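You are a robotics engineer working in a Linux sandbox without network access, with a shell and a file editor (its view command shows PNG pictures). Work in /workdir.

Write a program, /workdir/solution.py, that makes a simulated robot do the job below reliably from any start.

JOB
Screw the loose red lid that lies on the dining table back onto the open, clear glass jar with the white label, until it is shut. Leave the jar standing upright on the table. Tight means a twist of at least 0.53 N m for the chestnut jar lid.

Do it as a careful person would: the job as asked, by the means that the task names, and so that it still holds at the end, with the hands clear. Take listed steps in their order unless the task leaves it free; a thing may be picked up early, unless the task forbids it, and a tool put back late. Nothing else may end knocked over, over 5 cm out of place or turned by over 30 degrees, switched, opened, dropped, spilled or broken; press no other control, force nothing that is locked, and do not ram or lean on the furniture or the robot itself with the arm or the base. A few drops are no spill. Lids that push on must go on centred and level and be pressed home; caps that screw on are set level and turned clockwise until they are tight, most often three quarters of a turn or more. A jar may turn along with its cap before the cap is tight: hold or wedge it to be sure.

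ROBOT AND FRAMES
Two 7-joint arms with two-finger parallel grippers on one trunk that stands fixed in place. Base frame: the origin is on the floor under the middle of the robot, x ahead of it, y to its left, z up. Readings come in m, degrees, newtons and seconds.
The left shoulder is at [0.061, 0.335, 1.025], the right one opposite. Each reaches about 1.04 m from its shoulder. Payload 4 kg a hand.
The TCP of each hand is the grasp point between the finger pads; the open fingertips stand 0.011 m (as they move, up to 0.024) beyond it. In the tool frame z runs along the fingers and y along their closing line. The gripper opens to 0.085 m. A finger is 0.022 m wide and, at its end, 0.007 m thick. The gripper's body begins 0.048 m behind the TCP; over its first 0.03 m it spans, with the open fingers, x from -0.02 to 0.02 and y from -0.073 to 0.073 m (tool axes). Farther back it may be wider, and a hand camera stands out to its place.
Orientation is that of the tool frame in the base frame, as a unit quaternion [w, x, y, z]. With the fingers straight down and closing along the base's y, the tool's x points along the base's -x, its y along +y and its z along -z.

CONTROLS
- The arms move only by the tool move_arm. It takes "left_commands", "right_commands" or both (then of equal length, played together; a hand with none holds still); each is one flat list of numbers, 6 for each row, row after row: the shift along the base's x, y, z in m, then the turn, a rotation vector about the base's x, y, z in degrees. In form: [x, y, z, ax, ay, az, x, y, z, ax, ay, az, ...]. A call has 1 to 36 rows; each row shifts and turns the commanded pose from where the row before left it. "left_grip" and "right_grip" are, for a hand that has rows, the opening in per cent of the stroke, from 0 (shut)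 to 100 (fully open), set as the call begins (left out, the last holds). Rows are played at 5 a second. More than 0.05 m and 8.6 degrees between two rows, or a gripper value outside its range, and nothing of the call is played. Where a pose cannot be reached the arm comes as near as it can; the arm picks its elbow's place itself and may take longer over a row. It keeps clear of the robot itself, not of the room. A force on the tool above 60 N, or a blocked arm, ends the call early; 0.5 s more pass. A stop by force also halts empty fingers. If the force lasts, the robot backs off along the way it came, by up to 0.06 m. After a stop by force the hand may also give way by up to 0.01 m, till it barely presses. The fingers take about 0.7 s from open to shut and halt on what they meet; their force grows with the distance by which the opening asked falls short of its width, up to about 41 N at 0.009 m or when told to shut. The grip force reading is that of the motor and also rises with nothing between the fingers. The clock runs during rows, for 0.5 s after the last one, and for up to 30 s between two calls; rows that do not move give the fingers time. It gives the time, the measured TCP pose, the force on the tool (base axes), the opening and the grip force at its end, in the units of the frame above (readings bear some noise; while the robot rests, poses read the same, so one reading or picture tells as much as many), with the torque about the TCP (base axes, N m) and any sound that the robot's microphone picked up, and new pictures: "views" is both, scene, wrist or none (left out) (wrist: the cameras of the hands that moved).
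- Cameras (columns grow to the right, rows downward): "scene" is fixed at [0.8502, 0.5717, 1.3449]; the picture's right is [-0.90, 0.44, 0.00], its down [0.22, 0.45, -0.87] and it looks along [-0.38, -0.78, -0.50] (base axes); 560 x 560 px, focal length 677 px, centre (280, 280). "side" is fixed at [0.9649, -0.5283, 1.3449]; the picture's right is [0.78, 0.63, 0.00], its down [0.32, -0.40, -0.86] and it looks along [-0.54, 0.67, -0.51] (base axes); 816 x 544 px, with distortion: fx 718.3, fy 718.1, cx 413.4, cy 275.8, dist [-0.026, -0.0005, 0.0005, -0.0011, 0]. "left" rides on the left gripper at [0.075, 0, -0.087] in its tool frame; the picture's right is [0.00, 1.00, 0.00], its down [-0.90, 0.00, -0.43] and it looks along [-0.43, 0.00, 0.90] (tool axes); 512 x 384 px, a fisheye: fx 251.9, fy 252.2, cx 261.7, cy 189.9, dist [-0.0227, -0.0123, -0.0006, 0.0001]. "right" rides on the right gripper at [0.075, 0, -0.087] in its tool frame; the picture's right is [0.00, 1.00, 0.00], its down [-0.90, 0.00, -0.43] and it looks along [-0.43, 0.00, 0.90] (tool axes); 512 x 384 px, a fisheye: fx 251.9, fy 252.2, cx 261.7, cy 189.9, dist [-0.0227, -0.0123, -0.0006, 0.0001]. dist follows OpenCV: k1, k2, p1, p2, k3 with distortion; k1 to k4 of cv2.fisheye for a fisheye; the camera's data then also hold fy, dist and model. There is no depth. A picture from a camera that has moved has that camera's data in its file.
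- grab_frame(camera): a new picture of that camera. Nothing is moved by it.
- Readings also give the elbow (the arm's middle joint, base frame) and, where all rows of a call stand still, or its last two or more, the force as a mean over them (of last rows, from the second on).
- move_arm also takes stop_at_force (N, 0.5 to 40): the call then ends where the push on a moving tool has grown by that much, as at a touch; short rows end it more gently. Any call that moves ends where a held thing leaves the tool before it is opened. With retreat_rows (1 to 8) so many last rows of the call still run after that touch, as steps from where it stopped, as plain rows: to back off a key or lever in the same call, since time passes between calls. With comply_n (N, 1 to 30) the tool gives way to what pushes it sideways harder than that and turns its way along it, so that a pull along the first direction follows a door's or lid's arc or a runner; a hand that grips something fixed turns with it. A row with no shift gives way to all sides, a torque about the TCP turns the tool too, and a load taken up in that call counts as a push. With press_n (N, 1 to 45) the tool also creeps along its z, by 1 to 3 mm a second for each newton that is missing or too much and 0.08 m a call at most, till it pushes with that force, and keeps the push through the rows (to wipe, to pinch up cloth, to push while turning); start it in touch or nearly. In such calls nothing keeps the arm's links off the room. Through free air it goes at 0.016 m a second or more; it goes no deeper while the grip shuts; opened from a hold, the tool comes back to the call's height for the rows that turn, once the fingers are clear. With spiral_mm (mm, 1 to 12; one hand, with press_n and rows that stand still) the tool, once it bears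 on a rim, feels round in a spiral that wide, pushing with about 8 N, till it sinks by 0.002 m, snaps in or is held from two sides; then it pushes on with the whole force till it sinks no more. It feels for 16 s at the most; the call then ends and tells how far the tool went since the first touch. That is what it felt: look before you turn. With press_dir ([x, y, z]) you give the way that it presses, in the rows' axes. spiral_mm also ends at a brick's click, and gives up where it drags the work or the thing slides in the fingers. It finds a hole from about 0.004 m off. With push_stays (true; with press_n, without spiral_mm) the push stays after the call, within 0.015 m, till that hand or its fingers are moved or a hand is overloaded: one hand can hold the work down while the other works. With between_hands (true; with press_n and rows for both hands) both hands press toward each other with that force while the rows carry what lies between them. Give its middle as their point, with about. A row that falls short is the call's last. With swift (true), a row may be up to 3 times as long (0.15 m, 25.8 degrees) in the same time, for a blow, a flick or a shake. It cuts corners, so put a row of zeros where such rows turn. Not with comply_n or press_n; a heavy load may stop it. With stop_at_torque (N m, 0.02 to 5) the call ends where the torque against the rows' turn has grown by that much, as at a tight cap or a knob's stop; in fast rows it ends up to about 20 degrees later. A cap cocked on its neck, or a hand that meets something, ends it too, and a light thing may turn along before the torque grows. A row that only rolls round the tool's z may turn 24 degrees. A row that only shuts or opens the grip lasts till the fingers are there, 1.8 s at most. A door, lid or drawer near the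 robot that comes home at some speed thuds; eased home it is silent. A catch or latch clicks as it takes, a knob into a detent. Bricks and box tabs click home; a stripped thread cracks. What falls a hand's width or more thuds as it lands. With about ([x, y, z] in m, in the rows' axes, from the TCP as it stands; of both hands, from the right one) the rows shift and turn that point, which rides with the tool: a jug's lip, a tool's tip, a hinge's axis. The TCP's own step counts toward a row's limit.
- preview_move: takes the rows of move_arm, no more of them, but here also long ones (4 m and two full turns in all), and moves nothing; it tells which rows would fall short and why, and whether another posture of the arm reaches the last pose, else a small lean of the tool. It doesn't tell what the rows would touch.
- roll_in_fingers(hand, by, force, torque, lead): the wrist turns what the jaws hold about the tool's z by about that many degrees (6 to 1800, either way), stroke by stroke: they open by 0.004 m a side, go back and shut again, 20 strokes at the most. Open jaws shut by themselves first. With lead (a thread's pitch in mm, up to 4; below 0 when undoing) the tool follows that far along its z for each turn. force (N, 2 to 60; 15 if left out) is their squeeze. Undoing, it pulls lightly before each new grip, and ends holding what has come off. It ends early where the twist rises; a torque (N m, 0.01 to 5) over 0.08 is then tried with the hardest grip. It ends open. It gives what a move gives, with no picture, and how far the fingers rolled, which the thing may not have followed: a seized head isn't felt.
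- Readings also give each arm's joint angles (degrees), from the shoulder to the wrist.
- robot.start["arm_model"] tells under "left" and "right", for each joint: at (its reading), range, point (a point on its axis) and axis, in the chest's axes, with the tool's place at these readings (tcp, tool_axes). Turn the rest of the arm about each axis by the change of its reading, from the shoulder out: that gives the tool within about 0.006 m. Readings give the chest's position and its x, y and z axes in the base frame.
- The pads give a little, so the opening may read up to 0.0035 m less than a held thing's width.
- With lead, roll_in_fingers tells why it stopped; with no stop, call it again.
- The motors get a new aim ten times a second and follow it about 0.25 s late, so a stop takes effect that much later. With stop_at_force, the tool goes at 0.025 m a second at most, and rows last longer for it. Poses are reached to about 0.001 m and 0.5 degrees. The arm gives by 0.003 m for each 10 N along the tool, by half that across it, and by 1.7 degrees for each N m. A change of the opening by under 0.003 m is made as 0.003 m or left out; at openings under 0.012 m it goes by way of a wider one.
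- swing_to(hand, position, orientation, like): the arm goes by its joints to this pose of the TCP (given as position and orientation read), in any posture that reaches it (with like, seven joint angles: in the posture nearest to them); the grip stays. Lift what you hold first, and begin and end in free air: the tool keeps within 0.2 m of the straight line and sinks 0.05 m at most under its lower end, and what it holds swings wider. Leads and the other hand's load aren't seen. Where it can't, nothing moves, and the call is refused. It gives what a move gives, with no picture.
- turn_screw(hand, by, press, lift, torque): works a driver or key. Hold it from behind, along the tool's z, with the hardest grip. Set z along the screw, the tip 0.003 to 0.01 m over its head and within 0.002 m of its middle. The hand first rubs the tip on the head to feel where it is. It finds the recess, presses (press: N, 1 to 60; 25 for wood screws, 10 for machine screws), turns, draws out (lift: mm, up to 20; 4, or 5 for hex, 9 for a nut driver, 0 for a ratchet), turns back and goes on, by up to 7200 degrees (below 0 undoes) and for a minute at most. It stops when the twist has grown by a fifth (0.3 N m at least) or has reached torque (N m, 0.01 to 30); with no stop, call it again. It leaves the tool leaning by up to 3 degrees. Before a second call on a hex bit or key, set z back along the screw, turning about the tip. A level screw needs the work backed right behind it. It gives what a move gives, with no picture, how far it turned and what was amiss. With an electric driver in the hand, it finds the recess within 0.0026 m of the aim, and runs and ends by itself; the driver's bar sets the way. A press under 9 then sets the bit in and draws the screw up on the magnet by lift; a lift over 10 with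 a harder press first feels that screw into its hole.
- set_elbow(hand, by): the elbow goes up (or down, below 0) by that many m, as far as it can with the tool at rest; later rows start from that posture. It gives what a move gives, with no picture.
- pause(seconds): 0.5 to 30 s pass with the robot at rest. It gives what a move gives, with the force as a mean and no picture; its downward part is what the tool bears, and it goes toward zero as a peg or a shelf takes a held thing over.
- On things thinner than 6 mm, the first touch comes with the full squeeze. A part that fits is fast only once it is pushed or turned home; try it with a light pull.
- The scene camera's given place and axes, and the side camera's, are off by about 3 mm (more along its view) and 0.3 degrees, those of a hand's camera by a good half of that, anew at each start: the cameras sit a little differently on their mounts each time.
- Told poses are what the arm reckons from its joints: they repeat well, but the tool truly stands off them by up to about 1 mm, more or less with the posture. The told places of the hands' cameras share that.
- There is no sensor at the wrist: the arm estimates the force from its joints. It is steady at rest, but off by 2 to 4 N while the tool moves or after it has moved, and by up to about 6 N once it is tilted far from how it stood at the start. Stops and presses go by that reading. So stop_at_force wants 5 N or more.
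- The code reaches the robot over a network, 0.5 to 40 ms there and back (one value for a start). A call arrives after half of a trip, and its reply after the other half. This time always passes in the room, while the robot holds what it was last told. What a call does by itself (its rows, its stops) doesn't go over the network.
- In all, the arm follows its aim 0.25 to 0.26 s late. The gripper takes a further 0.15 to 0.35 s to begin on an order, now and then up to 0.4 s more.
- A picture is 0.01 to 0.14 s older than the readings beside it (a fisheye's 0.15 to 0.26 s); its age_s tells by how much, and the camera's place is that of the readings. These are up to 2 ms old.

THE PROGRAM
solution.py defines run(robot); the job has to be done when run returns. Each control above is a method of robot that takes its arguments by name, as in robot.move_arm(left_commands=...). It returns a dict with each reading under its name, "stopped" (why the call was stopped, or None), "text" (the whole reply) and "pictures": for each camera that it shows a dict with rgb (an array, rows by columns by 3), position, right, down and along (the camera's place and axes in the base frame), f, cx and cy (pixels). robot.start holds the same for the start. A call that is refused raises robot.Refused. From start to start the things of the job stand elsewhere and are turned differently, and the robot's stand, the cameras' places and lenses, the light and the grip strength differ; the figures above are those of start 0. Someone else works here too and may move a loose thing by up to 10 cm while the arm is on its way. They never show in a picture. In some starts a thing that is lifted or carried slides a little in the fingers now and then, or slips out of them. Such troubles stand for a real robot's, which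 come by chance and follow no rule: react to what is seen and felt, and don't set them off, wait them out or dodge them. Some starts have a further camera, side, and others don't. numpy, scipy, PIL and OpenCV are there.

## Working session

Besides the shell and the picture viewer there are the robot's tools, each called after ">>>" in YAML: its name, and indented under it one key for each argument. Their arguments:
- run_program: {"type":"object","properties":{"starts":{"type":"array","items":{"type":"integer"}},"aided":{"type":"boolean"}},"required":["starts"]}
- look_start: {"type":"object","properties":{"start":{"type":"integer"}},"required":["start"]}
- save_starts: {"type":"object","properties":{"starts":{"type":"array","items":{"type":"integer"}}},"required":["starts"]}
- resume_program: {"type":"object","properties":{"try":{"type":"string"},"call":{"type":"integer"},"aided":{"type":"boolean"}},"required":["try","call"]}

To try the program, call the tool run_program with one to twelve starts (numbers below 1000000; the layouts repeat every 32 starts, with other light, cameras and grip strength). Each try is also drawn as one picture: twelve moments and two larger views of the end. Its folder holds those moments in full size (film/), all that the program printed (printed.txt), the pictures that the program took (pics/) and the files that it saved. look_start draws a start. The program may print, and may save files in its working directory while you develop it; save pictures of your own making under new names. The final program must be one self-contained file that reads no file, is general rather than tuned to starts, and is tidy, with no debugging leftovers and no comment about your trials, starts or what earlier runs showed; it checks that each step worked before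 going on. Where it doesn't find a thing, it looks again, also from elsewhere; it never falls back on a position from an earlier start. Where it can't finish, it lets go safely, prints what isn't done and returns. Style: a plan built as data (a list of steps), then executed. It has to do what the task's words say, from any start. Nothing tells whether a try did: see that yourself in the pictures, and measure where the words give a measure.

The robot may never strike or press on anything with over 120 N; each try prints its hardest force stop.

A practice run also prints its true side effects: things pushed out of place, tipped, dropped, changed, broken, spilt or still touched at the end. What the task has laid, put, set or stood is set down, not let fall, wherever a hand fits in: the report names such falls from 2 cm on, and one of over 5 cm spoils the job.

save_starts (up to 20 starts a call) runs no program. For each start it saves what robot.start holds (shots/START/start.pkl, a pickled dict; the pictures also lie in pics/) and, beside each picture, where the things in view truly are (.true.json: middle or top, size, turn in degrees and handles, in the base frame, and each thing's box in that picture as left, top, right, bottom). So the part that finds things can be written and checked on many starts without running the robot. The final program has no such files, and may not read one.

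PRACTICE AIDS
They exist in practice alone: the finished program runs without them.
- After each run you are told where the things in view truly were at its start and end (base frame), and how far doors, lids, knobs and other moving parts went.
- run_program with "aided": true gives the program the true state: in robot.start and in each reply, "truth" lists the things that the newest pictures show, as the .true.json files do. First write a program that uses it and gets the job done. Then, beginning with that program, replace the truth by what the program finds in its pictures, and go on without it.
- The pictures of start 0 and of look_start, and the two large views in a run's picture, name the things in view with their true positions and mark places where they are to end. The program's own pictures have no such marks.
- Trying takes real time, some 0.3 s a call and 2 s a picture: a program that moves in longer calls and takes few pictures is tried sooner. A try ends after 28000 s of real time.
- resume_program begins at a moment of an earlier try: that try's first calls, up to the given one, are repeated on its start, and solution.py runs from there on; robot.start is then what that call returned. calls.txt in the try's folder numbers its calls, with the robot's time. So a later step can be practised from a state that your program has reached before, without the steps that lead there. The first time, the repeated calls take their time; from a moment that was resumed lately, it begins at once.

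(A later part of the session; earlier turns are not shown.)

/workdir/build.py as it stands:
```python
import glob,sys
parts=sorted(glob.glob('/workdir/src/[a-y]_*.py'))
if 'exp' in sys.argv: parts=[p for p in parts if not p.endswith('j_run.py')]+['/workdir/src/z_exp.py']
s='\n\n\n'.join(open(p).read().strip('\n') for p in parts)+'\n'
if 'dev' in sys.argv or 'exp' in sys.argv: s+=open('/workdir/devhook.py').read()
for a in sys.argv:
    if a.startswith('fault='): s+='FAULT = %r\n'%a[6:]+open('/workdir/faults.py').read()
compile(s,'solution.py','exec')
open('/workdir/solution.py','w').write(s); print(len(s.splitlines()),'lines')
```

```bash
cd /workdir && python3 build.py && python3 -m pyflakes solution.py 2>&1 | head; awk 'length>120' solution.py | wc -l; grep -n -i -E "truth|open\(|pickle|debug|start [0-9]|trial|TODO" solution.py; cp solution.py solution_cand043.py; sed -n 1,470p solution.py
```

```text
1391 lines
python3.13: No module named pyflakes
0
"""Screws the loose red lid back onto the open glass jar.

One hand holds the jar from the side, the other turns the lid from above. Where the turning hand
cannot reach the jar, the jar is carried to a clear spot on the table and afterwards put back.
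"""
from contextlib import suppress
from dataclasses import dataclass
from itertools import islice

import cv2
import numpy as np
from scipy import ndimage
from scipy.spatial.distance import cdist
from scipy.spatial.transform import Rotation

HANDS = ("left", "right")
UP = np.array([0.0, 0.0, 1.0])

# The things (m, degrees); heights on the jar count from its foot.
LID_RADIUS, LID_HEIGHT = 0.0345, 0.0143
JAR_RADIUS = 0.036
LABEL_RADIUS, LABEL_LOW, LABEL_HIGH, LABEL_HALF_ARC = 0.0362, 0.0295, 0.0545, 51.5
FACINGS = np.arange(0.0, 360.0, 15.0)
TABLE_HEIGHTS = (0.62, 0.92)
AREA_LOW, AREA_HIGH = (0.25, -0.8), (1.15, 0.8)
LID_ON_RIM, LID_SEATED, LID_TIGHT = 0.107, 0.099, 0.096  # heights of the lid's centre

# The hands.
OPEN, FINGER_HALF_WIDTH = 0.085, 0.011
FINGERTIPS, OPEN_FINGERTIPS = 0.0167, 0.011  # how far the tips stand beyond the TCP, holding and open
STANDOFF, CLOSE_BY = 0.14, 0.075  # how far back from its grasp a hand looks at the jar
HOVER, CARRY_HEIGHT, OVERHEAD = 0.025, 0.012, 0.19
LEANS = (0.0, 10.0, 20.0, 30.0, 40.0)
CAMERA_OUT = 0.075
MEETING = (0.69, 0.0)  # where the hands can face each other
STROKE, LEAD = 80.0, 0.004  # degrees a stroke, m a turn
TIGHT, FIRM = 1.0, 0.7      # the twist that is aimed for and the least that will do, N m
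SWERVES = (0, 0, 0, 20, 0, -20, 0, 10, -10, 30)  # for each round, how far to one side things are approached


# ---------------------------------------------------------------- geometry

def unit(v):
    v = np.asarray(v, float)
    return v / np.maximum(np.linalg.norm(v, axis=-1, keepdims=True), 1e-12)


def wrap(degrees):
    return (degrees + 180.0) % 360.0 - 180.0


def bearing(v):
    return float(np.degrees(np.arctan2(v[1], v[0])))


def toward(degrees):
    """Level unit vectors for bearings."""
    a = np.radians(degrees)
    return np.stack([np.cos(a), np.sin(a), np.zeros_like(a)], -1)


def at_height(p, z):
    return np.array([p[0], p[1], z], float)


def apart(a, b):
    """Distance between two places, seen from above."""
    return float(np.hypot(a[0] - b[0], a[1] - b[1]))


def tilt_of(normal):
    return float(np.degrees(np.arccos(np.clip(normal[2], -1, 1))))


def turn_by(rotvec_degrees):
    return Rotation.from_rotvec(rotvec_degrees, degrees=True).as_matrix()


def turn_between(a, b):
    """Rotation vector (degrees) that takes the axes a to the axes b."""
    return Rotation.from_matrix(b @ a.T).as_rotvec(degrees=True)


def tool_axes(heading, pitch):
    """Fingers along the heading and pitched down, closing line level, camera on the upper side."""
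    z = toward(heading) * np.cos(np.radians(pitch)) - UP * np.sin(np.radians(pitch))
    y = toward(heading - 90.0)
    return np.column_stack([np.cross(y, z), y, z])


def ring(centre, radius, axis=UP, count=72):
    u = unit(np.cross(axis, [0.0, 1.0, 0.0] if abs(axis[1]) < 0.9 else [1.0, 0.0, 0.0]))
    a = np.linspace(0, 2 * np.pi, count, endpoint=False)[:, None]
    return centre + radius * (np.cos(a) * u + np.sin(a) * np.cross(axis, u))


class ArmModel:
    """Forward and inverse kinematics of one arm, from the model that the robot tells."""

    def __init__(self, start, hand):
        model = start["arm_model"][hand]
        chest, origin = np.array(start["chest axes"]).T, np.array(start["chest position"])
        self.at, self.range = np.array(model["at"]), np.array(model["range"])
        self.points = np.array(model["point"]) @ chest.T + origin
        self.axes = unit(np.array(model["axis"]) @ chest.T)
        self.tcp = chest @ model["tcp"] + origin
        self.tool = chest @ np.array(model["tool_axes"]).T
        self.shoulder = self.points[1]

    def forward(self, joints):
        """TCP, tool axes, and a point on and the direction of each joint's axis."""
        turn, shift, points, axes = np.eye(3), np.zeros(3), [], []
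        for p, a, angle in zip(self.points, self.axes, np.radians(np.asarray(joints) - self.at)):
            points.append(turn @ p + shift)
            axes.append(turn @ a)
            step = cv2.Rodrigues(a * angle)[0]
            shift, turn = turn @ (p - step @ p) + shift, turn @ step
        return turn @ self.tcp + shift, turn @ self.tool, np.array(points), np.array(axes)

    def solve(self, position, axes):
        """Joint angles with the elbow up that reach the pose well inside their ranges, or None."""
        wrist = position - np.linalg.norm(self.tcp - self.points[5]) * axes[:, 2]
        out = bearing(wrist - self.shoulder)
        pitch = np.degrees(np.arcsin(np.clip(-axes[2, 2], -1, 1)))
        joints = np.array([out * self.axes[0, 2], 50.0, 0.0, 85.0, 0.0, pitch - 45.0, 0.0])
        tool = self.forward(joints)
        joints[6] = np.clip(turn_between(tool[1], axes) @ tool[3][6], -150, 150)
        low, high = self.range[:, 0] + 6, self.range[:, 1] - 6
        low[3] = 22.0
        for _ in range(40):
            tcp, now, points, lines = self.forward(joints)
            miss = np.r_[position - tcp, 0.3 * np.radians(turn_between(now, axes))]
            if np.linalg.norm(miss) < 5e-4:
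                return joints
            jacobian = np.vstack([np.cross(lines, tcp - points).T, 0.3 * lines.T]) * [1, 1, 0.4, 1, 1, 1, 1]
            step = np.degrees(jacobian.T @ np.linalg.solve(jacobian @ jacobian.T + 1e-4 * np.eye(6), miss))
            step[2] *= 0.4
            joints = np.clip(joints + step * min(1.0, 20.0 / np.abs(step).max()), low, high)
        return None


def hand_balls(position, axes, width):
    """The gripper and its camera as balls: rows of x, y, z and radius."""
    out, reach = width / 2 + 0.004, 0.024 - 0.013 * (width / 0.085) ** 3
    balls = [(0, 0, -0.075, 0.036), (0, 0, -0.11, 0.047), (0, 0, -0.15, 0.047),
             (0.080, 0, -0.100, 0.022), (0.055, 0, -0.115, 0.022)]
    for side in (-1, 1):
        balls += [(x, side * out, reach - z, 0.008) for x in (-0.005, 0.005) for z in (0.006, 0.018, 0.030)]
        balls += [(0, side * (out + 0.008), reach - 0.044, 0.016), (0, side * (out + 0.010), -0.050, 0.020),
                  (0, side * 0.050, -0.072, 0.022), (0, side * 0.028, -0.062, 0.020)]
    balls = np.array(balls, float)
    return np.column_stack([position + balls[:, :3] @ axes.T, balls[:, 3]])


def arm_balls(model, joints):
    """The links of an arm as balls."""
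    tcp, axes, points, _ = model.forward(joints)
    chain = np.vstack([points, tcp - 0.15 * axes[:, 2]])
    centres = np.vstack([np.linspace(a, b, 6) for a, b in zip(chain, chain[1:])])
    return np.column_stack([centres, np.full(len(centres), 0.052)])


def gap(a, b):
    """The least distance between two sets of balls."""
    return float(np.min(cdist(a[:, :3], b[:, :3]) - a[:, 3:] - b[:, 3]))


# ---------------------------------------------------------------- pictures

def sample(image, pixels):
    """Bilinear values of an image at pixels of any shape (..., 2)."""
    flat = pixels.reshape(-1, 2).astype(np.float32)
    grid = np.resize(flat, (-(-len(flat) // 1024), 1024, 2))
    values = cv2.remap(image, grid, None, cv2.INTER_LINEAR, borderValue=0)
    return values.reshape(-1, *image.shape[2:])[:len(flat)].reshape(*pixels.shape[:-1], *image.shape[2:])


class View:
    """A picture with its camera, and with what the robot hides of it masked out."""

    def __init__(self, name, picture, balls):
        self.name = name
        self.position = np.array(picture["position"], float)
        self.axes = unit(np.array([picture["right"], picture["down"], picture["along"]]))
        self.focal = np.array([picture["f"], picture.get("fy", picture["f"])], float)
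        self.middle = np.array([picture["cx"], picture["cy"]], float)
        self.lens = np.array(picture.get("dist", np.zeros(5)), float)
        self.fisheye = picture.get("model") == "fisheye"
        self.rgb = cv2.GaussianBlur(np.asarray(picture["rgb"], np.float32), (0, 0), 0.7)
        r, g, b = np.moveaxis(self.rgb, 2, 0)
        self.red = np.minimum((r - g - 0.6 * np.abs(g - b)) / (r + 60), 0.4)
        self.ruddy = (r - g) / 125
        self.pale = np.log((g + b) / 2 + 20)
        self.open = self._unhidden(balls)

    def project(self, points):
        x, y, z = np.moveaxis((np.asarray(points) - self.position) @ self.axes.T, -1, 0)
        k = self.lens
        if self.fisheye:
            r = np.hypot(x, y) + 1e-9
            a = np.arctan2(r, z)
            a2 = np.minimum(a * a, 2.5)
            scale = a * (1 + a2 * (k[0] + a2 * (k[1] + a2 * (k[2] + a2 * k[3])))) / r
            u, v = x * scale, y * scale
        else:
            z = np.maximum(z, 1e-3)
            u, v = x / z, y / z
            r2 = np.minimum(u * u + v * v, 1.5)
            scale = 1 + r2 * (k[0] + r2 * (k[1] + r2 * k[4]))
            u, v = (u * scale + 2 * k[2] * u * v + k[3] * (r2 + 2 * u * u),
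                    v * scale + 2 * k[3] * u * v + k[2] * (r2 + 2 * v * v))
        return np.stack([u, v], -1) * self.focal + self.middle

    def rays(self, pixels):
        flat = ((np.asarray(pixels, float) - self.middle) / self.focal).reshape(-1, 1, 2)
        undistort = cv2.fisheye.undistortPoints if self.fisheye else cv2.undistortPoints
        flat = undistort(flat, np.eye(3), self.lens).reshape(-1, 2)
        return unit(np.column_stack([flat, np.ones(len(flat))]) @ self.axes)

    def shows(self, pixels):
        return sample(self.open, pixels) > 0.99

    def _unhidden(self, balls):
        rows, columns = self.red.shape
        mask = np.ones((rows, columns), np.float32)
        if self.fisheye:
            v, u = np.mgrid[:rows, :columns]
            mask[np.hypot(u - self.middle[0], v - self.middle[1]) > 1.0 * self.focal[0]] = 0
        for *centre, radius in balls:
            sight = np.array(centre) - self.position
            distance = np.linalg.norm(sight)
            if distance > 1.1 * radius and sight @ self.axes[2] > (0.1 if self.fisheye else 0.6) * distance:
                outline = ring(centre, radius / np.sqrt(1 - (radius / distance) ** 2), sight / distance, 16)
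                cv2.fillPoly(mask, [np.clip(self.project(outline), -4000, 4000).astype(np.int32)], 0)
        mask[[0, -1], :] = mask[:, [0, -1]] = 0
        return mask


def fit_outline(views, points, outline, channel, guess, reaches):
    """Fits a thing's outline to where a channel of the pictures falls off.

    points(parameters) gives points on the thing, outline(view, parameters) those that form its outline
    in a view, with their pixels and outward normals. Returns the parameters, and the share of the
    outline points in sight that then lie on an edge.
    """
    guess, share = np.array(guess, float), 0.0
    for reach in reaches:
        rows, misses, weights, visible = [], [], [], 0
        nudged = [points(guess + 1e-4 * e) for e in np.eye(len(guess))]
        offsets = np.arange(-reach - 1, reach + 1.1, 0.25)
        for view in views:
            shown, pixels, normals = outline(view, guess)
            if len(shown) == 0:
                continue
            values = sample(getattr(view, channel), pixels[:, None] + offsets[:, None] * normals[:, None])
            drop = values[:, :-8] - values[:, 8:]
            strength = drop.max(1)
            near = np.abs(np.arange(drop.shape[1]) - drop.argmax(1)[:, None]) < 8
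            peak = np.clip(drop - 0.7 * strength[:, None], 1e-9, None) * near
            miss = peak @ offsets[4:-4] / peak.sum(1)
            clear = view.shows(pixels + miss[:, None] * normals) & view.shows(pixels)
            good = clear & (strength > 0.08)
            visible += clear.sum()
            slopes = [np.sum((view.project(n[shown]) - pixels) * normals, 1) / 1e-4 for n in nudged]
            rows += list(np.column_stack(slopes)[good])
            misses += list(miss[good])
            weights += list(np.minimum(strength[good], 0.32) / 0.32)
        if len(misses) < 15:
            return guess, 0.0
        rows, misses, step = np.array(rows), np.array(misses), np.zeros(len(guess))
        for scale in (reach, reach / 2, reach / 3, reach / 3):
            w = weights / (1 + ((misses - rows @ step) / scale) ** 2) ** 2
            step = np.linalg.solve(rows.T @ (rows * w[:, None]) + 1e4 * np.eye(len(guess)), rows.T @ (w * misses))
        guess += step
        share = np.sum(np.abs(misses - rows @ step) < 1.5) / max(visible, 30)
    return guess, share


# ---------------------------------------------------------------- finding the lid

def lid_edges(centre, axis):
    """Points on the lid's upper and lower edge."""
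    return np.vstack([ring(centre + side * LID_HEIGHT / 2 * axis, LID_RADIUS, axis) for side in (1, -1)])


def lid_outline(view, centre, axis):
    """Which edge points form the outline in a view, with their pixels and outward normals."""
    pixels = view.project(lid_edges(centre, axis))
    hull = cv2.convexHull(pixels.astype(np.float32), returnPoints=False).ravel()
    pixels = pixels[hull]
    along = unit(np.roll(pixels, -1, 0) - pixels) + unit(pixels - np.roll(pixels, 1, 0))
    normals = unit(along[:, ::-1] * [1, -1])
    return hull, pixels, normals * np.sign(np.sum(normals * (pixels - pixels.mean(0))))


def level(parameters):
    return parameters, UP


def tilted(parameters):
    return parameters[:3], unit([*parameters[3:], LID_RADIUS])


def fit_lid(views, pose, guess, reach=16):
    """Fits the lid's outline to the edge of the red; pose(parameters) gives its centre and axis.

    The rough fit goes by hue, which shade leaves alone; the fine one by a channel that blurs evenly.
    """
    model = lambda p: lid_edges(*pose(p)), lambda view, p: lid_outline(view, *pose(p))
    rough = fit_outline(views, *model, "red", guess, (reach, reach / 2, 4))[0]
    return fit_outline(views, *model, "ruddy", rough, (2.5, 2.5))


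def shows_hollow(view, centre):
    """Whether the lid lies top down, when its far inner wall shows as a dark band between middle and rim."""
    spokes = LID_RADIUS * toward(bearing(centre - view.position) + np.arange(-60.0, 61.0, 5.0))
    middle, band, *rim = (sample(view.rgb, view.project(centre + LID_HEIGHT / 2 * UP + r * spokes))[:, 0]
                          for r in (0.25, 0.8, 0.9, 0.93, 0.96, 0.99))
    return np.median(band) < 0.87 * min(np.median(middle), np.median(np.max(rim, 0)))


def redness(views, centre):
    """How many views' worth of red a lid lying there would cover, less what would contradict it."""
    total = 0.0
    for view in views:
        inside = view.project(np.vstack([ring(centre, r * LID_RADIUS, count=16) for r in (0.3, 0.6, 0.85)]))
        around = view.project(ring(centre, 1.7 * LID_RADIUS, count=48))
        red = [np.mean((sample(view.red, p) > 0.27) & view.shows(p)) for p in (inside, around)]
        total += 1.5 * red[0] - red[1] - 0.5 * view.shows(inside).mean()
    return total


def find_lid(views):
    """The centre of the lid, or None."""
    guesses = []
    for view in views:
        mask = cv2.morphologyEx(((view.red > 0.3) * view.open).astype(np.uint8), cv2.MORPH_OPEN, np.ones((3, 3)))
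        _, _, stats, middles = cv2.connectedComponentsWithStats(mask)
        for k in np.argsort(-stats[1:, cv2.CC_STAT_AREA])[:6] + 1:
            ray = view.rays([middles[k]])[0]
            if stats[k, cv2.CC_STAT_AREA] > 40 and ray[2] < -0.1:
                drops = np.arange(*TABLE_HEIGHTS, 0.01) - view.position[2]
                places = view.position + ray * drops[:, None] / ray[2]
                guesses.append(max(((redness(views, p), p) for p in places), key=lambda g: g[0]))
    for pose, free, needed in ((level, [], 0.5), (tilted, [0.0, 0.0], 0.6)):
        for _, place in sorted(guesses, key=lambda g: -g[0])[:4]:
            found, share = fit_lid(views, pose, [*place, *free], 12)
            if share > needed and redness(views, found[:3]) > 0.6:
                return found[:3]
    return None


# ---------------------------------------------------------------- finding the jar

@dataclass
class Jar:
    """Where the jar stands, and the bearing that its label faces."""
    foot: np.ndarray
    facing: float


def label_edges(jar):
    """Points on the outline of the jar's label, and for each a point just inside the label."""
    arc, rise = np.linspace(-1, 1, 25) * (LABEL_HALF_ARC - 4), np.linspace(LABEL_LOW + 0.003, LABEL_HIGH - 0.003, 7)
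    angles = np.r_[arc, arc, [-LABEL_HALF_ARC] * 7, [LABEL_HALF_ARC] * 7]
    heights = np.r_[[LABEL_LOW] * 25, [LABEL_HIGH] * 25, rise, rise]
    lengthwise = np.arange(len(angles)) < 2 * len(arc)

    def on_wall(a, h):
        return jar.foot + LABEL_RADIUS * toward(jar.facing + a) + h[:, None] * UP

    inward = on_wall(angles - ~lengthwise * np.sign(angles) * 6.4,
                     heights + lengthwise * np.sign(heights.mean() - heights) * 0.004)
    onward = on_wall(angles + lengthwise * 1.0, heights + ~lengthwise * 0.001)
    return on_wall(angles, heights), inward, onward


def label_outline(view, jar):
    """Which outline points show in a view, with their pixels and outward normals."""
    pixels, inward, onward = (view.project(p) for p in label_edges(jar))
    normals = unit((onward - pixels)[:, ::-1] * [1, -1])
    depth = np.sum(normals * (pixels - inward), 1)
    shown = np.flatnonzero(np.abs(depth) > 0.7)
    return shown, pixels[shown], normals[shown] * np.sign(depth[shown, None])


def fit_jar(views, jar, reaches=(8, 4, 2.5, 2.5)):
    """Fits the label's outline to the edge of the white. Returns the jar and the share that fits."""
    def moved(p):
        return Jar(jar.foot + [p[0], p[1], 0.0], wrap(jar.facing + np.degrees(p[2] / LABEL_RADIUS)))

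    change, share = fit_outline(views, lambda p: label_edges(moved(p))[0],
                                lambda view, p: label_outline(view, moved(p)), "pale", np.zeros(3), reaches)
    return moved(change), share


def label_facing(views, jar):
    """The facing, near the jar's own, at which the label spans the stretch of wall where its long edges show."""
    turns, span = np.arange(-90.0, 91.0), int(LABEL_HALF_ARC)
    outward = toward(jar.facing + turns)
    wall, evidence = jar.foot + LABEL_RADIUS * outward, 0.0
    for view in views:
        squarely = 0.3 + np.abs(outward @ toward(bearing(jar.foot - view.position)))
        for edge, inward in ((LABEL_LOW, 0.0015), (LABEL_HIGH, -0.0015)):
            inside, outside = (view.project(wall + (edge + h) * UP) for h in (inward, -inward))
            contrast = np.clip(sample(view.pale, inside) - sample(view.pale, outside), 0.0, 0.2) / 0.2
            under_lid = np.maximum(sample(view.red, inside), sample(view.red, outside)) > 0.28
            weight = squarely * (view.shows(inside) & view.shows(outside))
            evidence = evidence + np.where(under_lid, -0.15, contrast - 0.5) * weight
    totals, turns = np.convolve(evidence, np.ones(2 * span + 1), "valid"), turns[span:-span]
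    return wrap(jar.facing + turns[np.argmax(totals - 0.15 * np.abs(turns))])


def refit_jar(views, jar):
    """The best of the fits that start from the jar's place and from facings near its own, and its share."""
    fits = [fit_jar(views, Jar(jar.foot, jar.facing + turn), reaches)
            for turn in (0, -12, 12, -24, 24) for reaches in ((12, 6, 4, 2.5), (5, 3, 2.5))]
    best, share = max(fits, key=lambda fit: fit[1])
    return Jar(best.foot, label_facing(views, Jar(best.foot, jar.facing))), share


def label_scores(view, grid, table, step):
    """For each facing and each place of a grid, how much a view looks like the label of a jar there."""
    heights = (LABEL_LOW - 0.005, LABEL_LOW + 0.004, LABEL_HIGH - 0.004, LABEL_HIGH + 0.005)
    pixels = [view.project(grid + (table + h) * UP) for h in heights]
    under, low, high, over = (sample(view.pale, p) for p in pixels)
    band = np.clip(np.minimum(low - under, high - over), -0.1, 0.4) * (view.shows(pixels[0]) & view.shows(pixels[3]))
    sight = unit((grid - view.position)[..., :2]).astype(np.float32)
    half = int(LABEL_RADIUS / step) + 2
    offsets = np.stack(np.mgrid[-half:half + 1, -half:half + 1], -1) * step
    wall = np.clip(1 - np.abs(np.linalg.norm(offsets, axis=-1) - LABEL_RADIUS) / step, 0, None)
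    angles = np.degrees(np.arctan2(offsets[..., 1], offsets[..., 0]))
    sectors = []
    for facing in FACINGS:
        kernel = wall * np.clip(1 - np.abs(wrap(angles - facing)) / 15, 0, None)
        squarely = np.abs(sight @ toward(facing)[:2].astype(np.float32))
        sectors.append(cv2.filter2D(band, -1, kernel / kernel.sum()) * (0.25 + 0.75 * squarely))
    off = np.abs(wrap(FACINGS[:, None] - FACINGS))
    sectors = np.array(sectors)
    return (np.tensordot((off < 50) / 7, sectors, 1)
            - np.tensordot((off > 65) * (off < 110) / 7, np.maximum(sectors, 0), 1)).astype(np.float32)


def find_jar(views, table, low=AREA_LOW, high=AREA_HIGH, step=0.003):
    """The open jar within a rectangle on the table, or None."""
    x, y = np.mgrid[low[0]:high[0]:step, low[1]:high[1]:step]
    grid = np.stack([x, y, 0 * x], -1)
    total = 0.0
    for view in views:
        slack = np.ones((2 * int((0.004 if view.fisheye else 0.007) / step) + 1,) * 2)
        total = total + np.array([cv2.dilate(s, slack) + 0.2 * s for s in label_scores(view, grid, table, step)])
    best = total.max(0)
    peaks = np.argwhere(best == cv2.dilate(best, np.ones((int(0.03 / step),) * 2)))
    found = []
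    for i, j in sorted(peaks, key=lambda k: -best[k[0], k[1]])[:5]:
        guess = Jar(at_height(grid[i, j], table), FACINGS[total[:, i, j].argmax()])
        fits = [fit_jar([view], guess) for view in views]
        support = sum(max(share - 0.6, 0.0) for jar, share in fits
                      if apart(jar.foot, guess.foot) < 0.015 and abs(wrap(jar.facing - guess.facing)) < 25)
        found.append((support, best[i, j], guess))
    support, score, guess = max(found, key=lambda f: f[0] + f[1])
    return fit_jar(views, guess)[0] if support > 0.3 and support + score > 0.72 else None


def find_axis(view, foot):
    """The jar's foot from the rings that it shows straight from above, and how clearly they show."""
    spokes = toward(np.arange(0.0, 360.0, 4.0)) * np.arange(0.020, 0.046, 0.0005)[:, None, None]
    middle = foot + 0.04 * UP

    def roundness(offset):
```

>>> run_program:
  starts: [7001,7002,7003,7004,7005,7006,7007,7008,7009,7010,7011,7012]

```text
start 7001: the program ran to its end; ended at 248 s after 175 calls; force stops 0; side effects: none; picture: runs/043_start7001/film.png
truly, at the start (base frame, m): chestnut jar middle [0.883, -0.254, 0.8], turned -45.0 degrees; chestnut jar lid middle [0.742, 0.036, 0.757], turned -45.0 degrees
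truly, at the end (base frame, m): chestnut jar middle [0.881, -0.254, 0.8], turned -56.0 degrees; chestnut jar lid middle [0.881, -0.254, 0.846], turned 33.0 degrees
truly, parts that move: cartridge lock lever slides from 0 (shut) to 24 (open) mm: 0 at the start, 0 to 0 on the way, 0 at the end; table stove knob turns from 0 (shut) to 140 (open) degrees: 0 at the start, 0 to 0 on the way, 0 at the end; cartridge cover turns from 0 (shut) to 110 (open) degrees: -0 at the start, -0 to -0 on the way, -0 at the end
Done: the lid took a twist of 1.22 N m, and the jar stands in its place.

start 7002: the program ran to its end; ended at 221 s after 148 calls; force stops 0; side effects: none; picture: runs/043_start7002/film.png
truly, at the start (base frame, m): chestnut jar middle [0.854, -0.193, 0.8], turned 48.0 degrees; chestnut jar lid middle [0.672, 0.036, 0.757], turned -45.0 degrees
truly, at the end (base frame, m): chestnut jar middle [0.849, -0.192, 0.8], turned 37.0 degrees; chestnut jar lid middle [0.849, -0.192, 0.846], turned 13.0 degrees; cartridge lock lever middle [0.816, 0.218, 0.808], slid to 0.0 (shut 0.0, open 0.024)
truly, parts that move: cartridge lock lever slides from 0 (shut) to 24 (open) mm: 0 at the start, 0 to 0 on the way, 0 at the end; table stove knob turns from 0 (shut) to 140 (open) degrees: 0 at the start, 0 to 0 on the way, 0 at the end; cartridge cover turns from 0 (shut) to 110 (open) degrees: -0 at the start, -0 to -0 on the way, -0 at the end
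Done: the lid took a twist of 1.10 N m, and the jar stands in its place.

start 7003: the program ran to its end; ended at 237 s after 158 calls; force stops 0; side effects: none; picture: runs/043_start7003/film.png
truly, at the start (base frame, m): chestnut jar middle [0.924, -0.088, 0.8], turned 40.0 degrees; chestnut jar lid middle [0.672, 0.106, 0.757], turned -45.0 degrees
truly, at the end (base frame, m): chestnut jar middle [0.923, -0.09, 0.8], turned 39.0 degrees; cartridge lock lever middle [0.816, 0.289, 0.808], slid to 0.0 (shut 0.0, open 0.024); chestnut jar lid middle [0.923, -0.09, 0.846], turned 92.0 degrees
truly, parts that move: cartridge lock lever slides from 0 (shut) to 24 (open) mm: 0 at the start, 0 to 0 on the way, 0 at the end; table stove knob turns from 0 (shut) to 140 (open) degrees: 0 at the start, 0 to 0 on the way, 0 at the end; cartridge cover turns from 0 (shut) to 110 (open) degrees: -0 at the start, -0 to -0 on the way, -0 at the end
Done: the lid took a twist of 1.14 N m, and the jar stands in its place.

start 7004: the program ran to its end; ended at 218 s after 151 calls; force stops 0; side effects: none; picture: runs/043_start7004/film.png
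truly, at the start (base frame, m): chestnut jar middle [0.889, -0.112, 0.8], turned -83.0 degrees; chestnut jar lid middle [0.742, 0.106, 0.757], turned -45.0 degrees
truly, at the end (base frame, m): chestnut jar middle [0.892, -0.11, 0.8], turned -82.0 degrees; chestnut jar lid middle [0.892, -0.11, 0.846], turned 48.0 degrees
truly, parts that move: cartridge lock lever slides from 0 (shut) to 24 (open) mm: 0 at the start, 0 to 0 on the way, 0 at the end; table stove knob turns from 0 (shut) to 140 (open) degrees: 0 at the start, 0 to 0 on the way, 0 at the end; cartridge cover turns from 0 (shut) to 110 (open) degrees: -0 at the start, -0 to -0 on the way, -0 at the end
Done: the lid took a twist of 1.02 N m, and the jar stands in its place.

start 7005: the program ran to its end; ended at 272 s after 218 calls; force stops 0; side effects: none; picture: runs/043_start7005/film.png
truly, at the start (base frame, m): chestnut jar middle [0.824, 0.044, 0.8], turned -93.0 degrees; chestnut jar lid middle [0.707, 0.071, 0.757], turned -45.0 degrees
truly, at the end (base frame, m): chestnut jar middle [0.771, 0.094, 0.8], turned -81.0 degrees; chestnut jar lid middle [0.771, 0.094, 0.846], turned 120.0 degrees; cartridge lock lever middle [0.851, 0.254, 0.808], slid to 0.0 (shut 0.0, open 0.024)
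truly, parts that move: cartridge lock lever slides from 0 (shut) to 24 (open) mm: 0 at the start, 0 to 0 on the way, 0 at the end; table stove knob turns from 0 (shut) to 140 (open) degrees: 0 at the start, 0 to 0 on the way, 0 at the end; cartridge cover turns from 0 (shut) to 110 (open) degrees: -0 at the start, -0 to -0 on the way, -0 at the end
Setback - take the jar: the jar is no longer where it stood
Done: the lid took a twist of 1.06 N m, and the jar stands in its place.

start 7006: the program ran to its end; ended at 317 s after 231 calls; force stops 0; side effects: none; picture: runs/043_start7006/film.png
truly, at the start (base frame, m): chestnut jar middle [0.616, -0.35, 0.8], turned -64.0 degrees; chestnut jar lid middle [0.55, 0.05, 0.757], turned -90.0 degrees; cartridge lock lever middle [0.781, 0.077, 0.808], slid to 0.0 (shut 0.0, open 0.024); soup bowl middle [0.76, -0.44, 0.781], turned -90.0 degrees; table stove knob middle [0.786, 0.01, 0.798], turned to 0.0 degrees (shut 0.0, open 140.0); brass bowl middle [0.77, -0.28, 0.778], turned -90.0 degrees; side dish middle [0.74, -0.13, 0.762], turned -90.0 degrees; lid middle [0.89, -0.27, 0.893], turned -90.0 degrees
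truly, at the end (base frame, m): chestnut jar middle [0.666, -0.305, 0.8], turned -72.0 degrees; chestnut jar lid middle [0.666, -0.305, 0.846], turned -50.0 degrees; soup bowl middle [0.76, -0.44, 0.781], turned -90.0 degrees; brass bowl middle [0.774, -0.277, 0.778], turned -97.0 degrees; side dish middle [0.74, -0.13, 0.762], turned -90.0 degrees; lid middle [0.89, -0.27, 0.893], turned -90.0 degrees; table stove knob middle [0.786, 0.01, 0.798], turned to 0.0 degrees (shut 0.0, open 140.0); cartridge lock lever middle [0.781, 0.077, 0.808], slid to 0.0 (shut 0.0, open 0.024)
truly, parts that move: cartridge lock lever slides from 0 (shut) to 24 (open) mm: 0 at the start, 0 to 0 on the way, 0 at the end; table stove knob turns from 0 (shut) to 140 (open) degrees: 0 at the start, 0 to 0 on the way, 0 at the end; cartridge cover turns from 0 (shut) to 110 (open) degrees: -0 at the start, -0 to -0 on the way, -0 at the end
Setback - hold the jar: the jar is no longer where it stood
Setback - find the jar's mouth: the left hand fell short of its aim
Done: the lid took a twist of 1.28 N m, and the jar stands in its place.

start 7007: the program ran to its end; ended at 229 s after 153 calls; force stops 0; side effects: none; picture: runs/043_start7007/film.png
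truly, at the start (base frame, m): chestnut jar middle [0.943, -0.087, 0.8], turned 64.0 degrees; chestnut jar lid middle [0.707, 0.071, 0.757], turned -45.0 degrees; cartridge lock lever middle [0.851, 0.254, 0.808], slid to 0.0 (shut 0.0, open 0.024)
truly, at the end (base frame, m): chestnut jar middle [0.94, -0.088, 0.8], turned 64.0 degrees
truly, parts that move: cartridge lock lever slides from 0 (shut) to 24 (open) mm: 0 at the start, 0 to 0 on the way, 0 at the end; table stove knob turns from 0 (shut) to 140 (open) degrees: 0 at the start, 0 to 0 on the way, 0 at the end; cartridge cover turns from 0 (shut) to 110 (open) degrees: -0 at the start, -0 to -0 on the way, -0 at the end
Done: the lid took a twist of 1.26 N m, and the jar stands in its place.

start 7008: the program ran to its end; ended at 225 s after 155 calls; force stops 0; side effects: none; picture: runs/043_start7008/film.png
truly, at the start (base frame, m): chestnut jar middle [0.765, -0.018, 0.8], turned -121.0 degrees; chestnut jar lid middle [0.707, 0.071, 0.757], turned -45.0 degrees
truly, at the end (base frame, m): chestnut jar middle [0.76, -0.02, 0.8], turned -122.0 degrees; chestnut jar lid middle [0.76, -0.02, 0.846], turned 40.0 degrees
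truly, parts that move: cartridge lock lever slides from 0 (shut) to 24 (open) mm: 0 at the start, 0 to 0 on the way, 0 at the end; table stove knob turns from 0 (shut) to 140 (open) degrees: 0 at the start, 0 to 0 on the way, 0 at the end; cartridge cover turns from 0 (shut) to 110 (open) degrees: -0 at the start, -0 to -0 on the way, -0 at the end
Done: the lid took a twist of 1.02 N m, and the jar stands in its place.

start 7009: the program ran to its end; ended at 212 s after 142 calls; force stops 0; side effects: none; picture: runs/043_start7009/film.png
truly, at the start (base frame, m): chestnut jar middle [0.831, 0.093, 0.8], turned 61.0 degrees; chestnut jar lid middle [0.707, 0.071, 0.757], turned -45.0 degrees; cartridge lock lever middle [0.852, 0.253, 0.808], slid to 0.0 (shut 0.0, open 0.024)
truly, at the end (base frame, m): chestnut jar middle [0.831, 0.093, 0.8], turned 60.0 degrees; chestnut jar lid middle [0.831, 0.093, 0.846], turned 118.0 degrees; cartridge lock lever middle [0.852, 0.253, 0.808], slid to 0.0 (shut 0.0, open 0.024)
truly, parts that move: cartridge lock lever slides from 0 (shut) to 24 (open) mm: 0 at the start, 0 to 0 on the way, 0 at the end; table stove knob turns from 0 (shut) to 140 (open) degrees: 0 at the start, 0 to 0 on the way, 0 at the end; cartridge cover turns from 0 (shut) to 110 (open) degrees: -0 at the start, -0 to -0 on the way, -0 at the end
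Done: the lid took a twist of 1.01 N m, and the jar stands in its place.

start 7010: the program ran to its end; ended at 300 s after 217 calls; force stops 0; side effects: none; picture: runs/043_start7010/film.png
truly, at the start (base frame, m): chestnut jar middle [0.761, -0.086, 0.8], turned 151.0 degrees
truly, at the end (base frame, m): chestnut jar middle [0.795, -0.136, 0.8], turned 149.0 degrees; chestnut jar lid middle [0.795, -0.136, 0.846], turned 27.0 degrees
truly, parts that move: cartridge lock lever slides from 0 (shut) to 24 (open) mm: 0 at the start, 0 to 0 on the way, 0 at the end; table stove knob turns from 0 (shut) to 140 (open) degrees: 0 at the start, 0 to 0 on the way, 0 at the end; cartridge cover turns from 0 (shut) to 110 (open) degrees: -0 at the start, -0 to -0 on the way, -0 at the end
Setback - take the jar: the jar is no longer where it stood
Done: the lid took a twist of 1.03 N m, and the jar stands in its place.

start 7011: the program ran to its end; ended at 221 s after 152 calls; force stops 0; side effects: none; picture: runs/043_start7011/film.png
truly, at the start (base frame, m): chestnut jar middle [0.974, -0.065, 0.8], turned -178.0 degrees
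truly, at the end (base frame, m): chestnut jar middle [0.971, -0.066, 0.8], turned 172.0 degrees
truly, parts that move: cartridge lock lever slides from 0 (shut) to 24 (open) mm: 0 at the start, 0 to 0 on the way, 0 at the end; table stove knob turns from 0 (shut) to 140 (open) degrees: 0 at the start, 0 to 0 on the way, 0 at the end; cartridge cover turns from 0 (shut) to 110 (open) degrees: -0 at the start, -0 to -0 on the way, -0 at the end
Done: the lid took a twist of 1.01 N m, and the jar stands in its place.

start 7012: the program ran to its end; ended at 245 s after 173 calls; force stops 0; side effects: none; picture: runs/043_start7012/film.png
truly, at the start (base frame, m): chestnut jar middle [0.932, -0.063, 0.8], turned -58.0 degrees; chestnut jar lid middle [0.672, 0.106, 0.757], turned -45.0 degrees
truly, at the end (base frame, m): chestnut jar middle [0.897, -0.135, 0.8], turned -57.0 degrees; chestnut jar lid middle [0.897, -0.135, 0.846], turned -33.0 degrees; cartridge lock lever middle [0.816, 0.289, 0.808], slid to 0.0 (shut 0.0, open 0.024)
truly, parts that move: cartridge lock lever slides from 0 (shut) to 24 (open) mm: 0 at the start, 0 to 0 on the way, 0 at the end; table stove knob turns from 0 (shut) to 140 (open) degrees: 0 at the start, 0 to 0 on the way, 0 at the end; cartridge cover turns from 0 (shut) to 110 (open) degrees: -0 at the start, -0 to -0 on the way, -0 at the end
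Setback - take the jar: the jar is no longer where it stood
Done: the lid took a twist of 1.38 N m, and the jar stands in its place.
```

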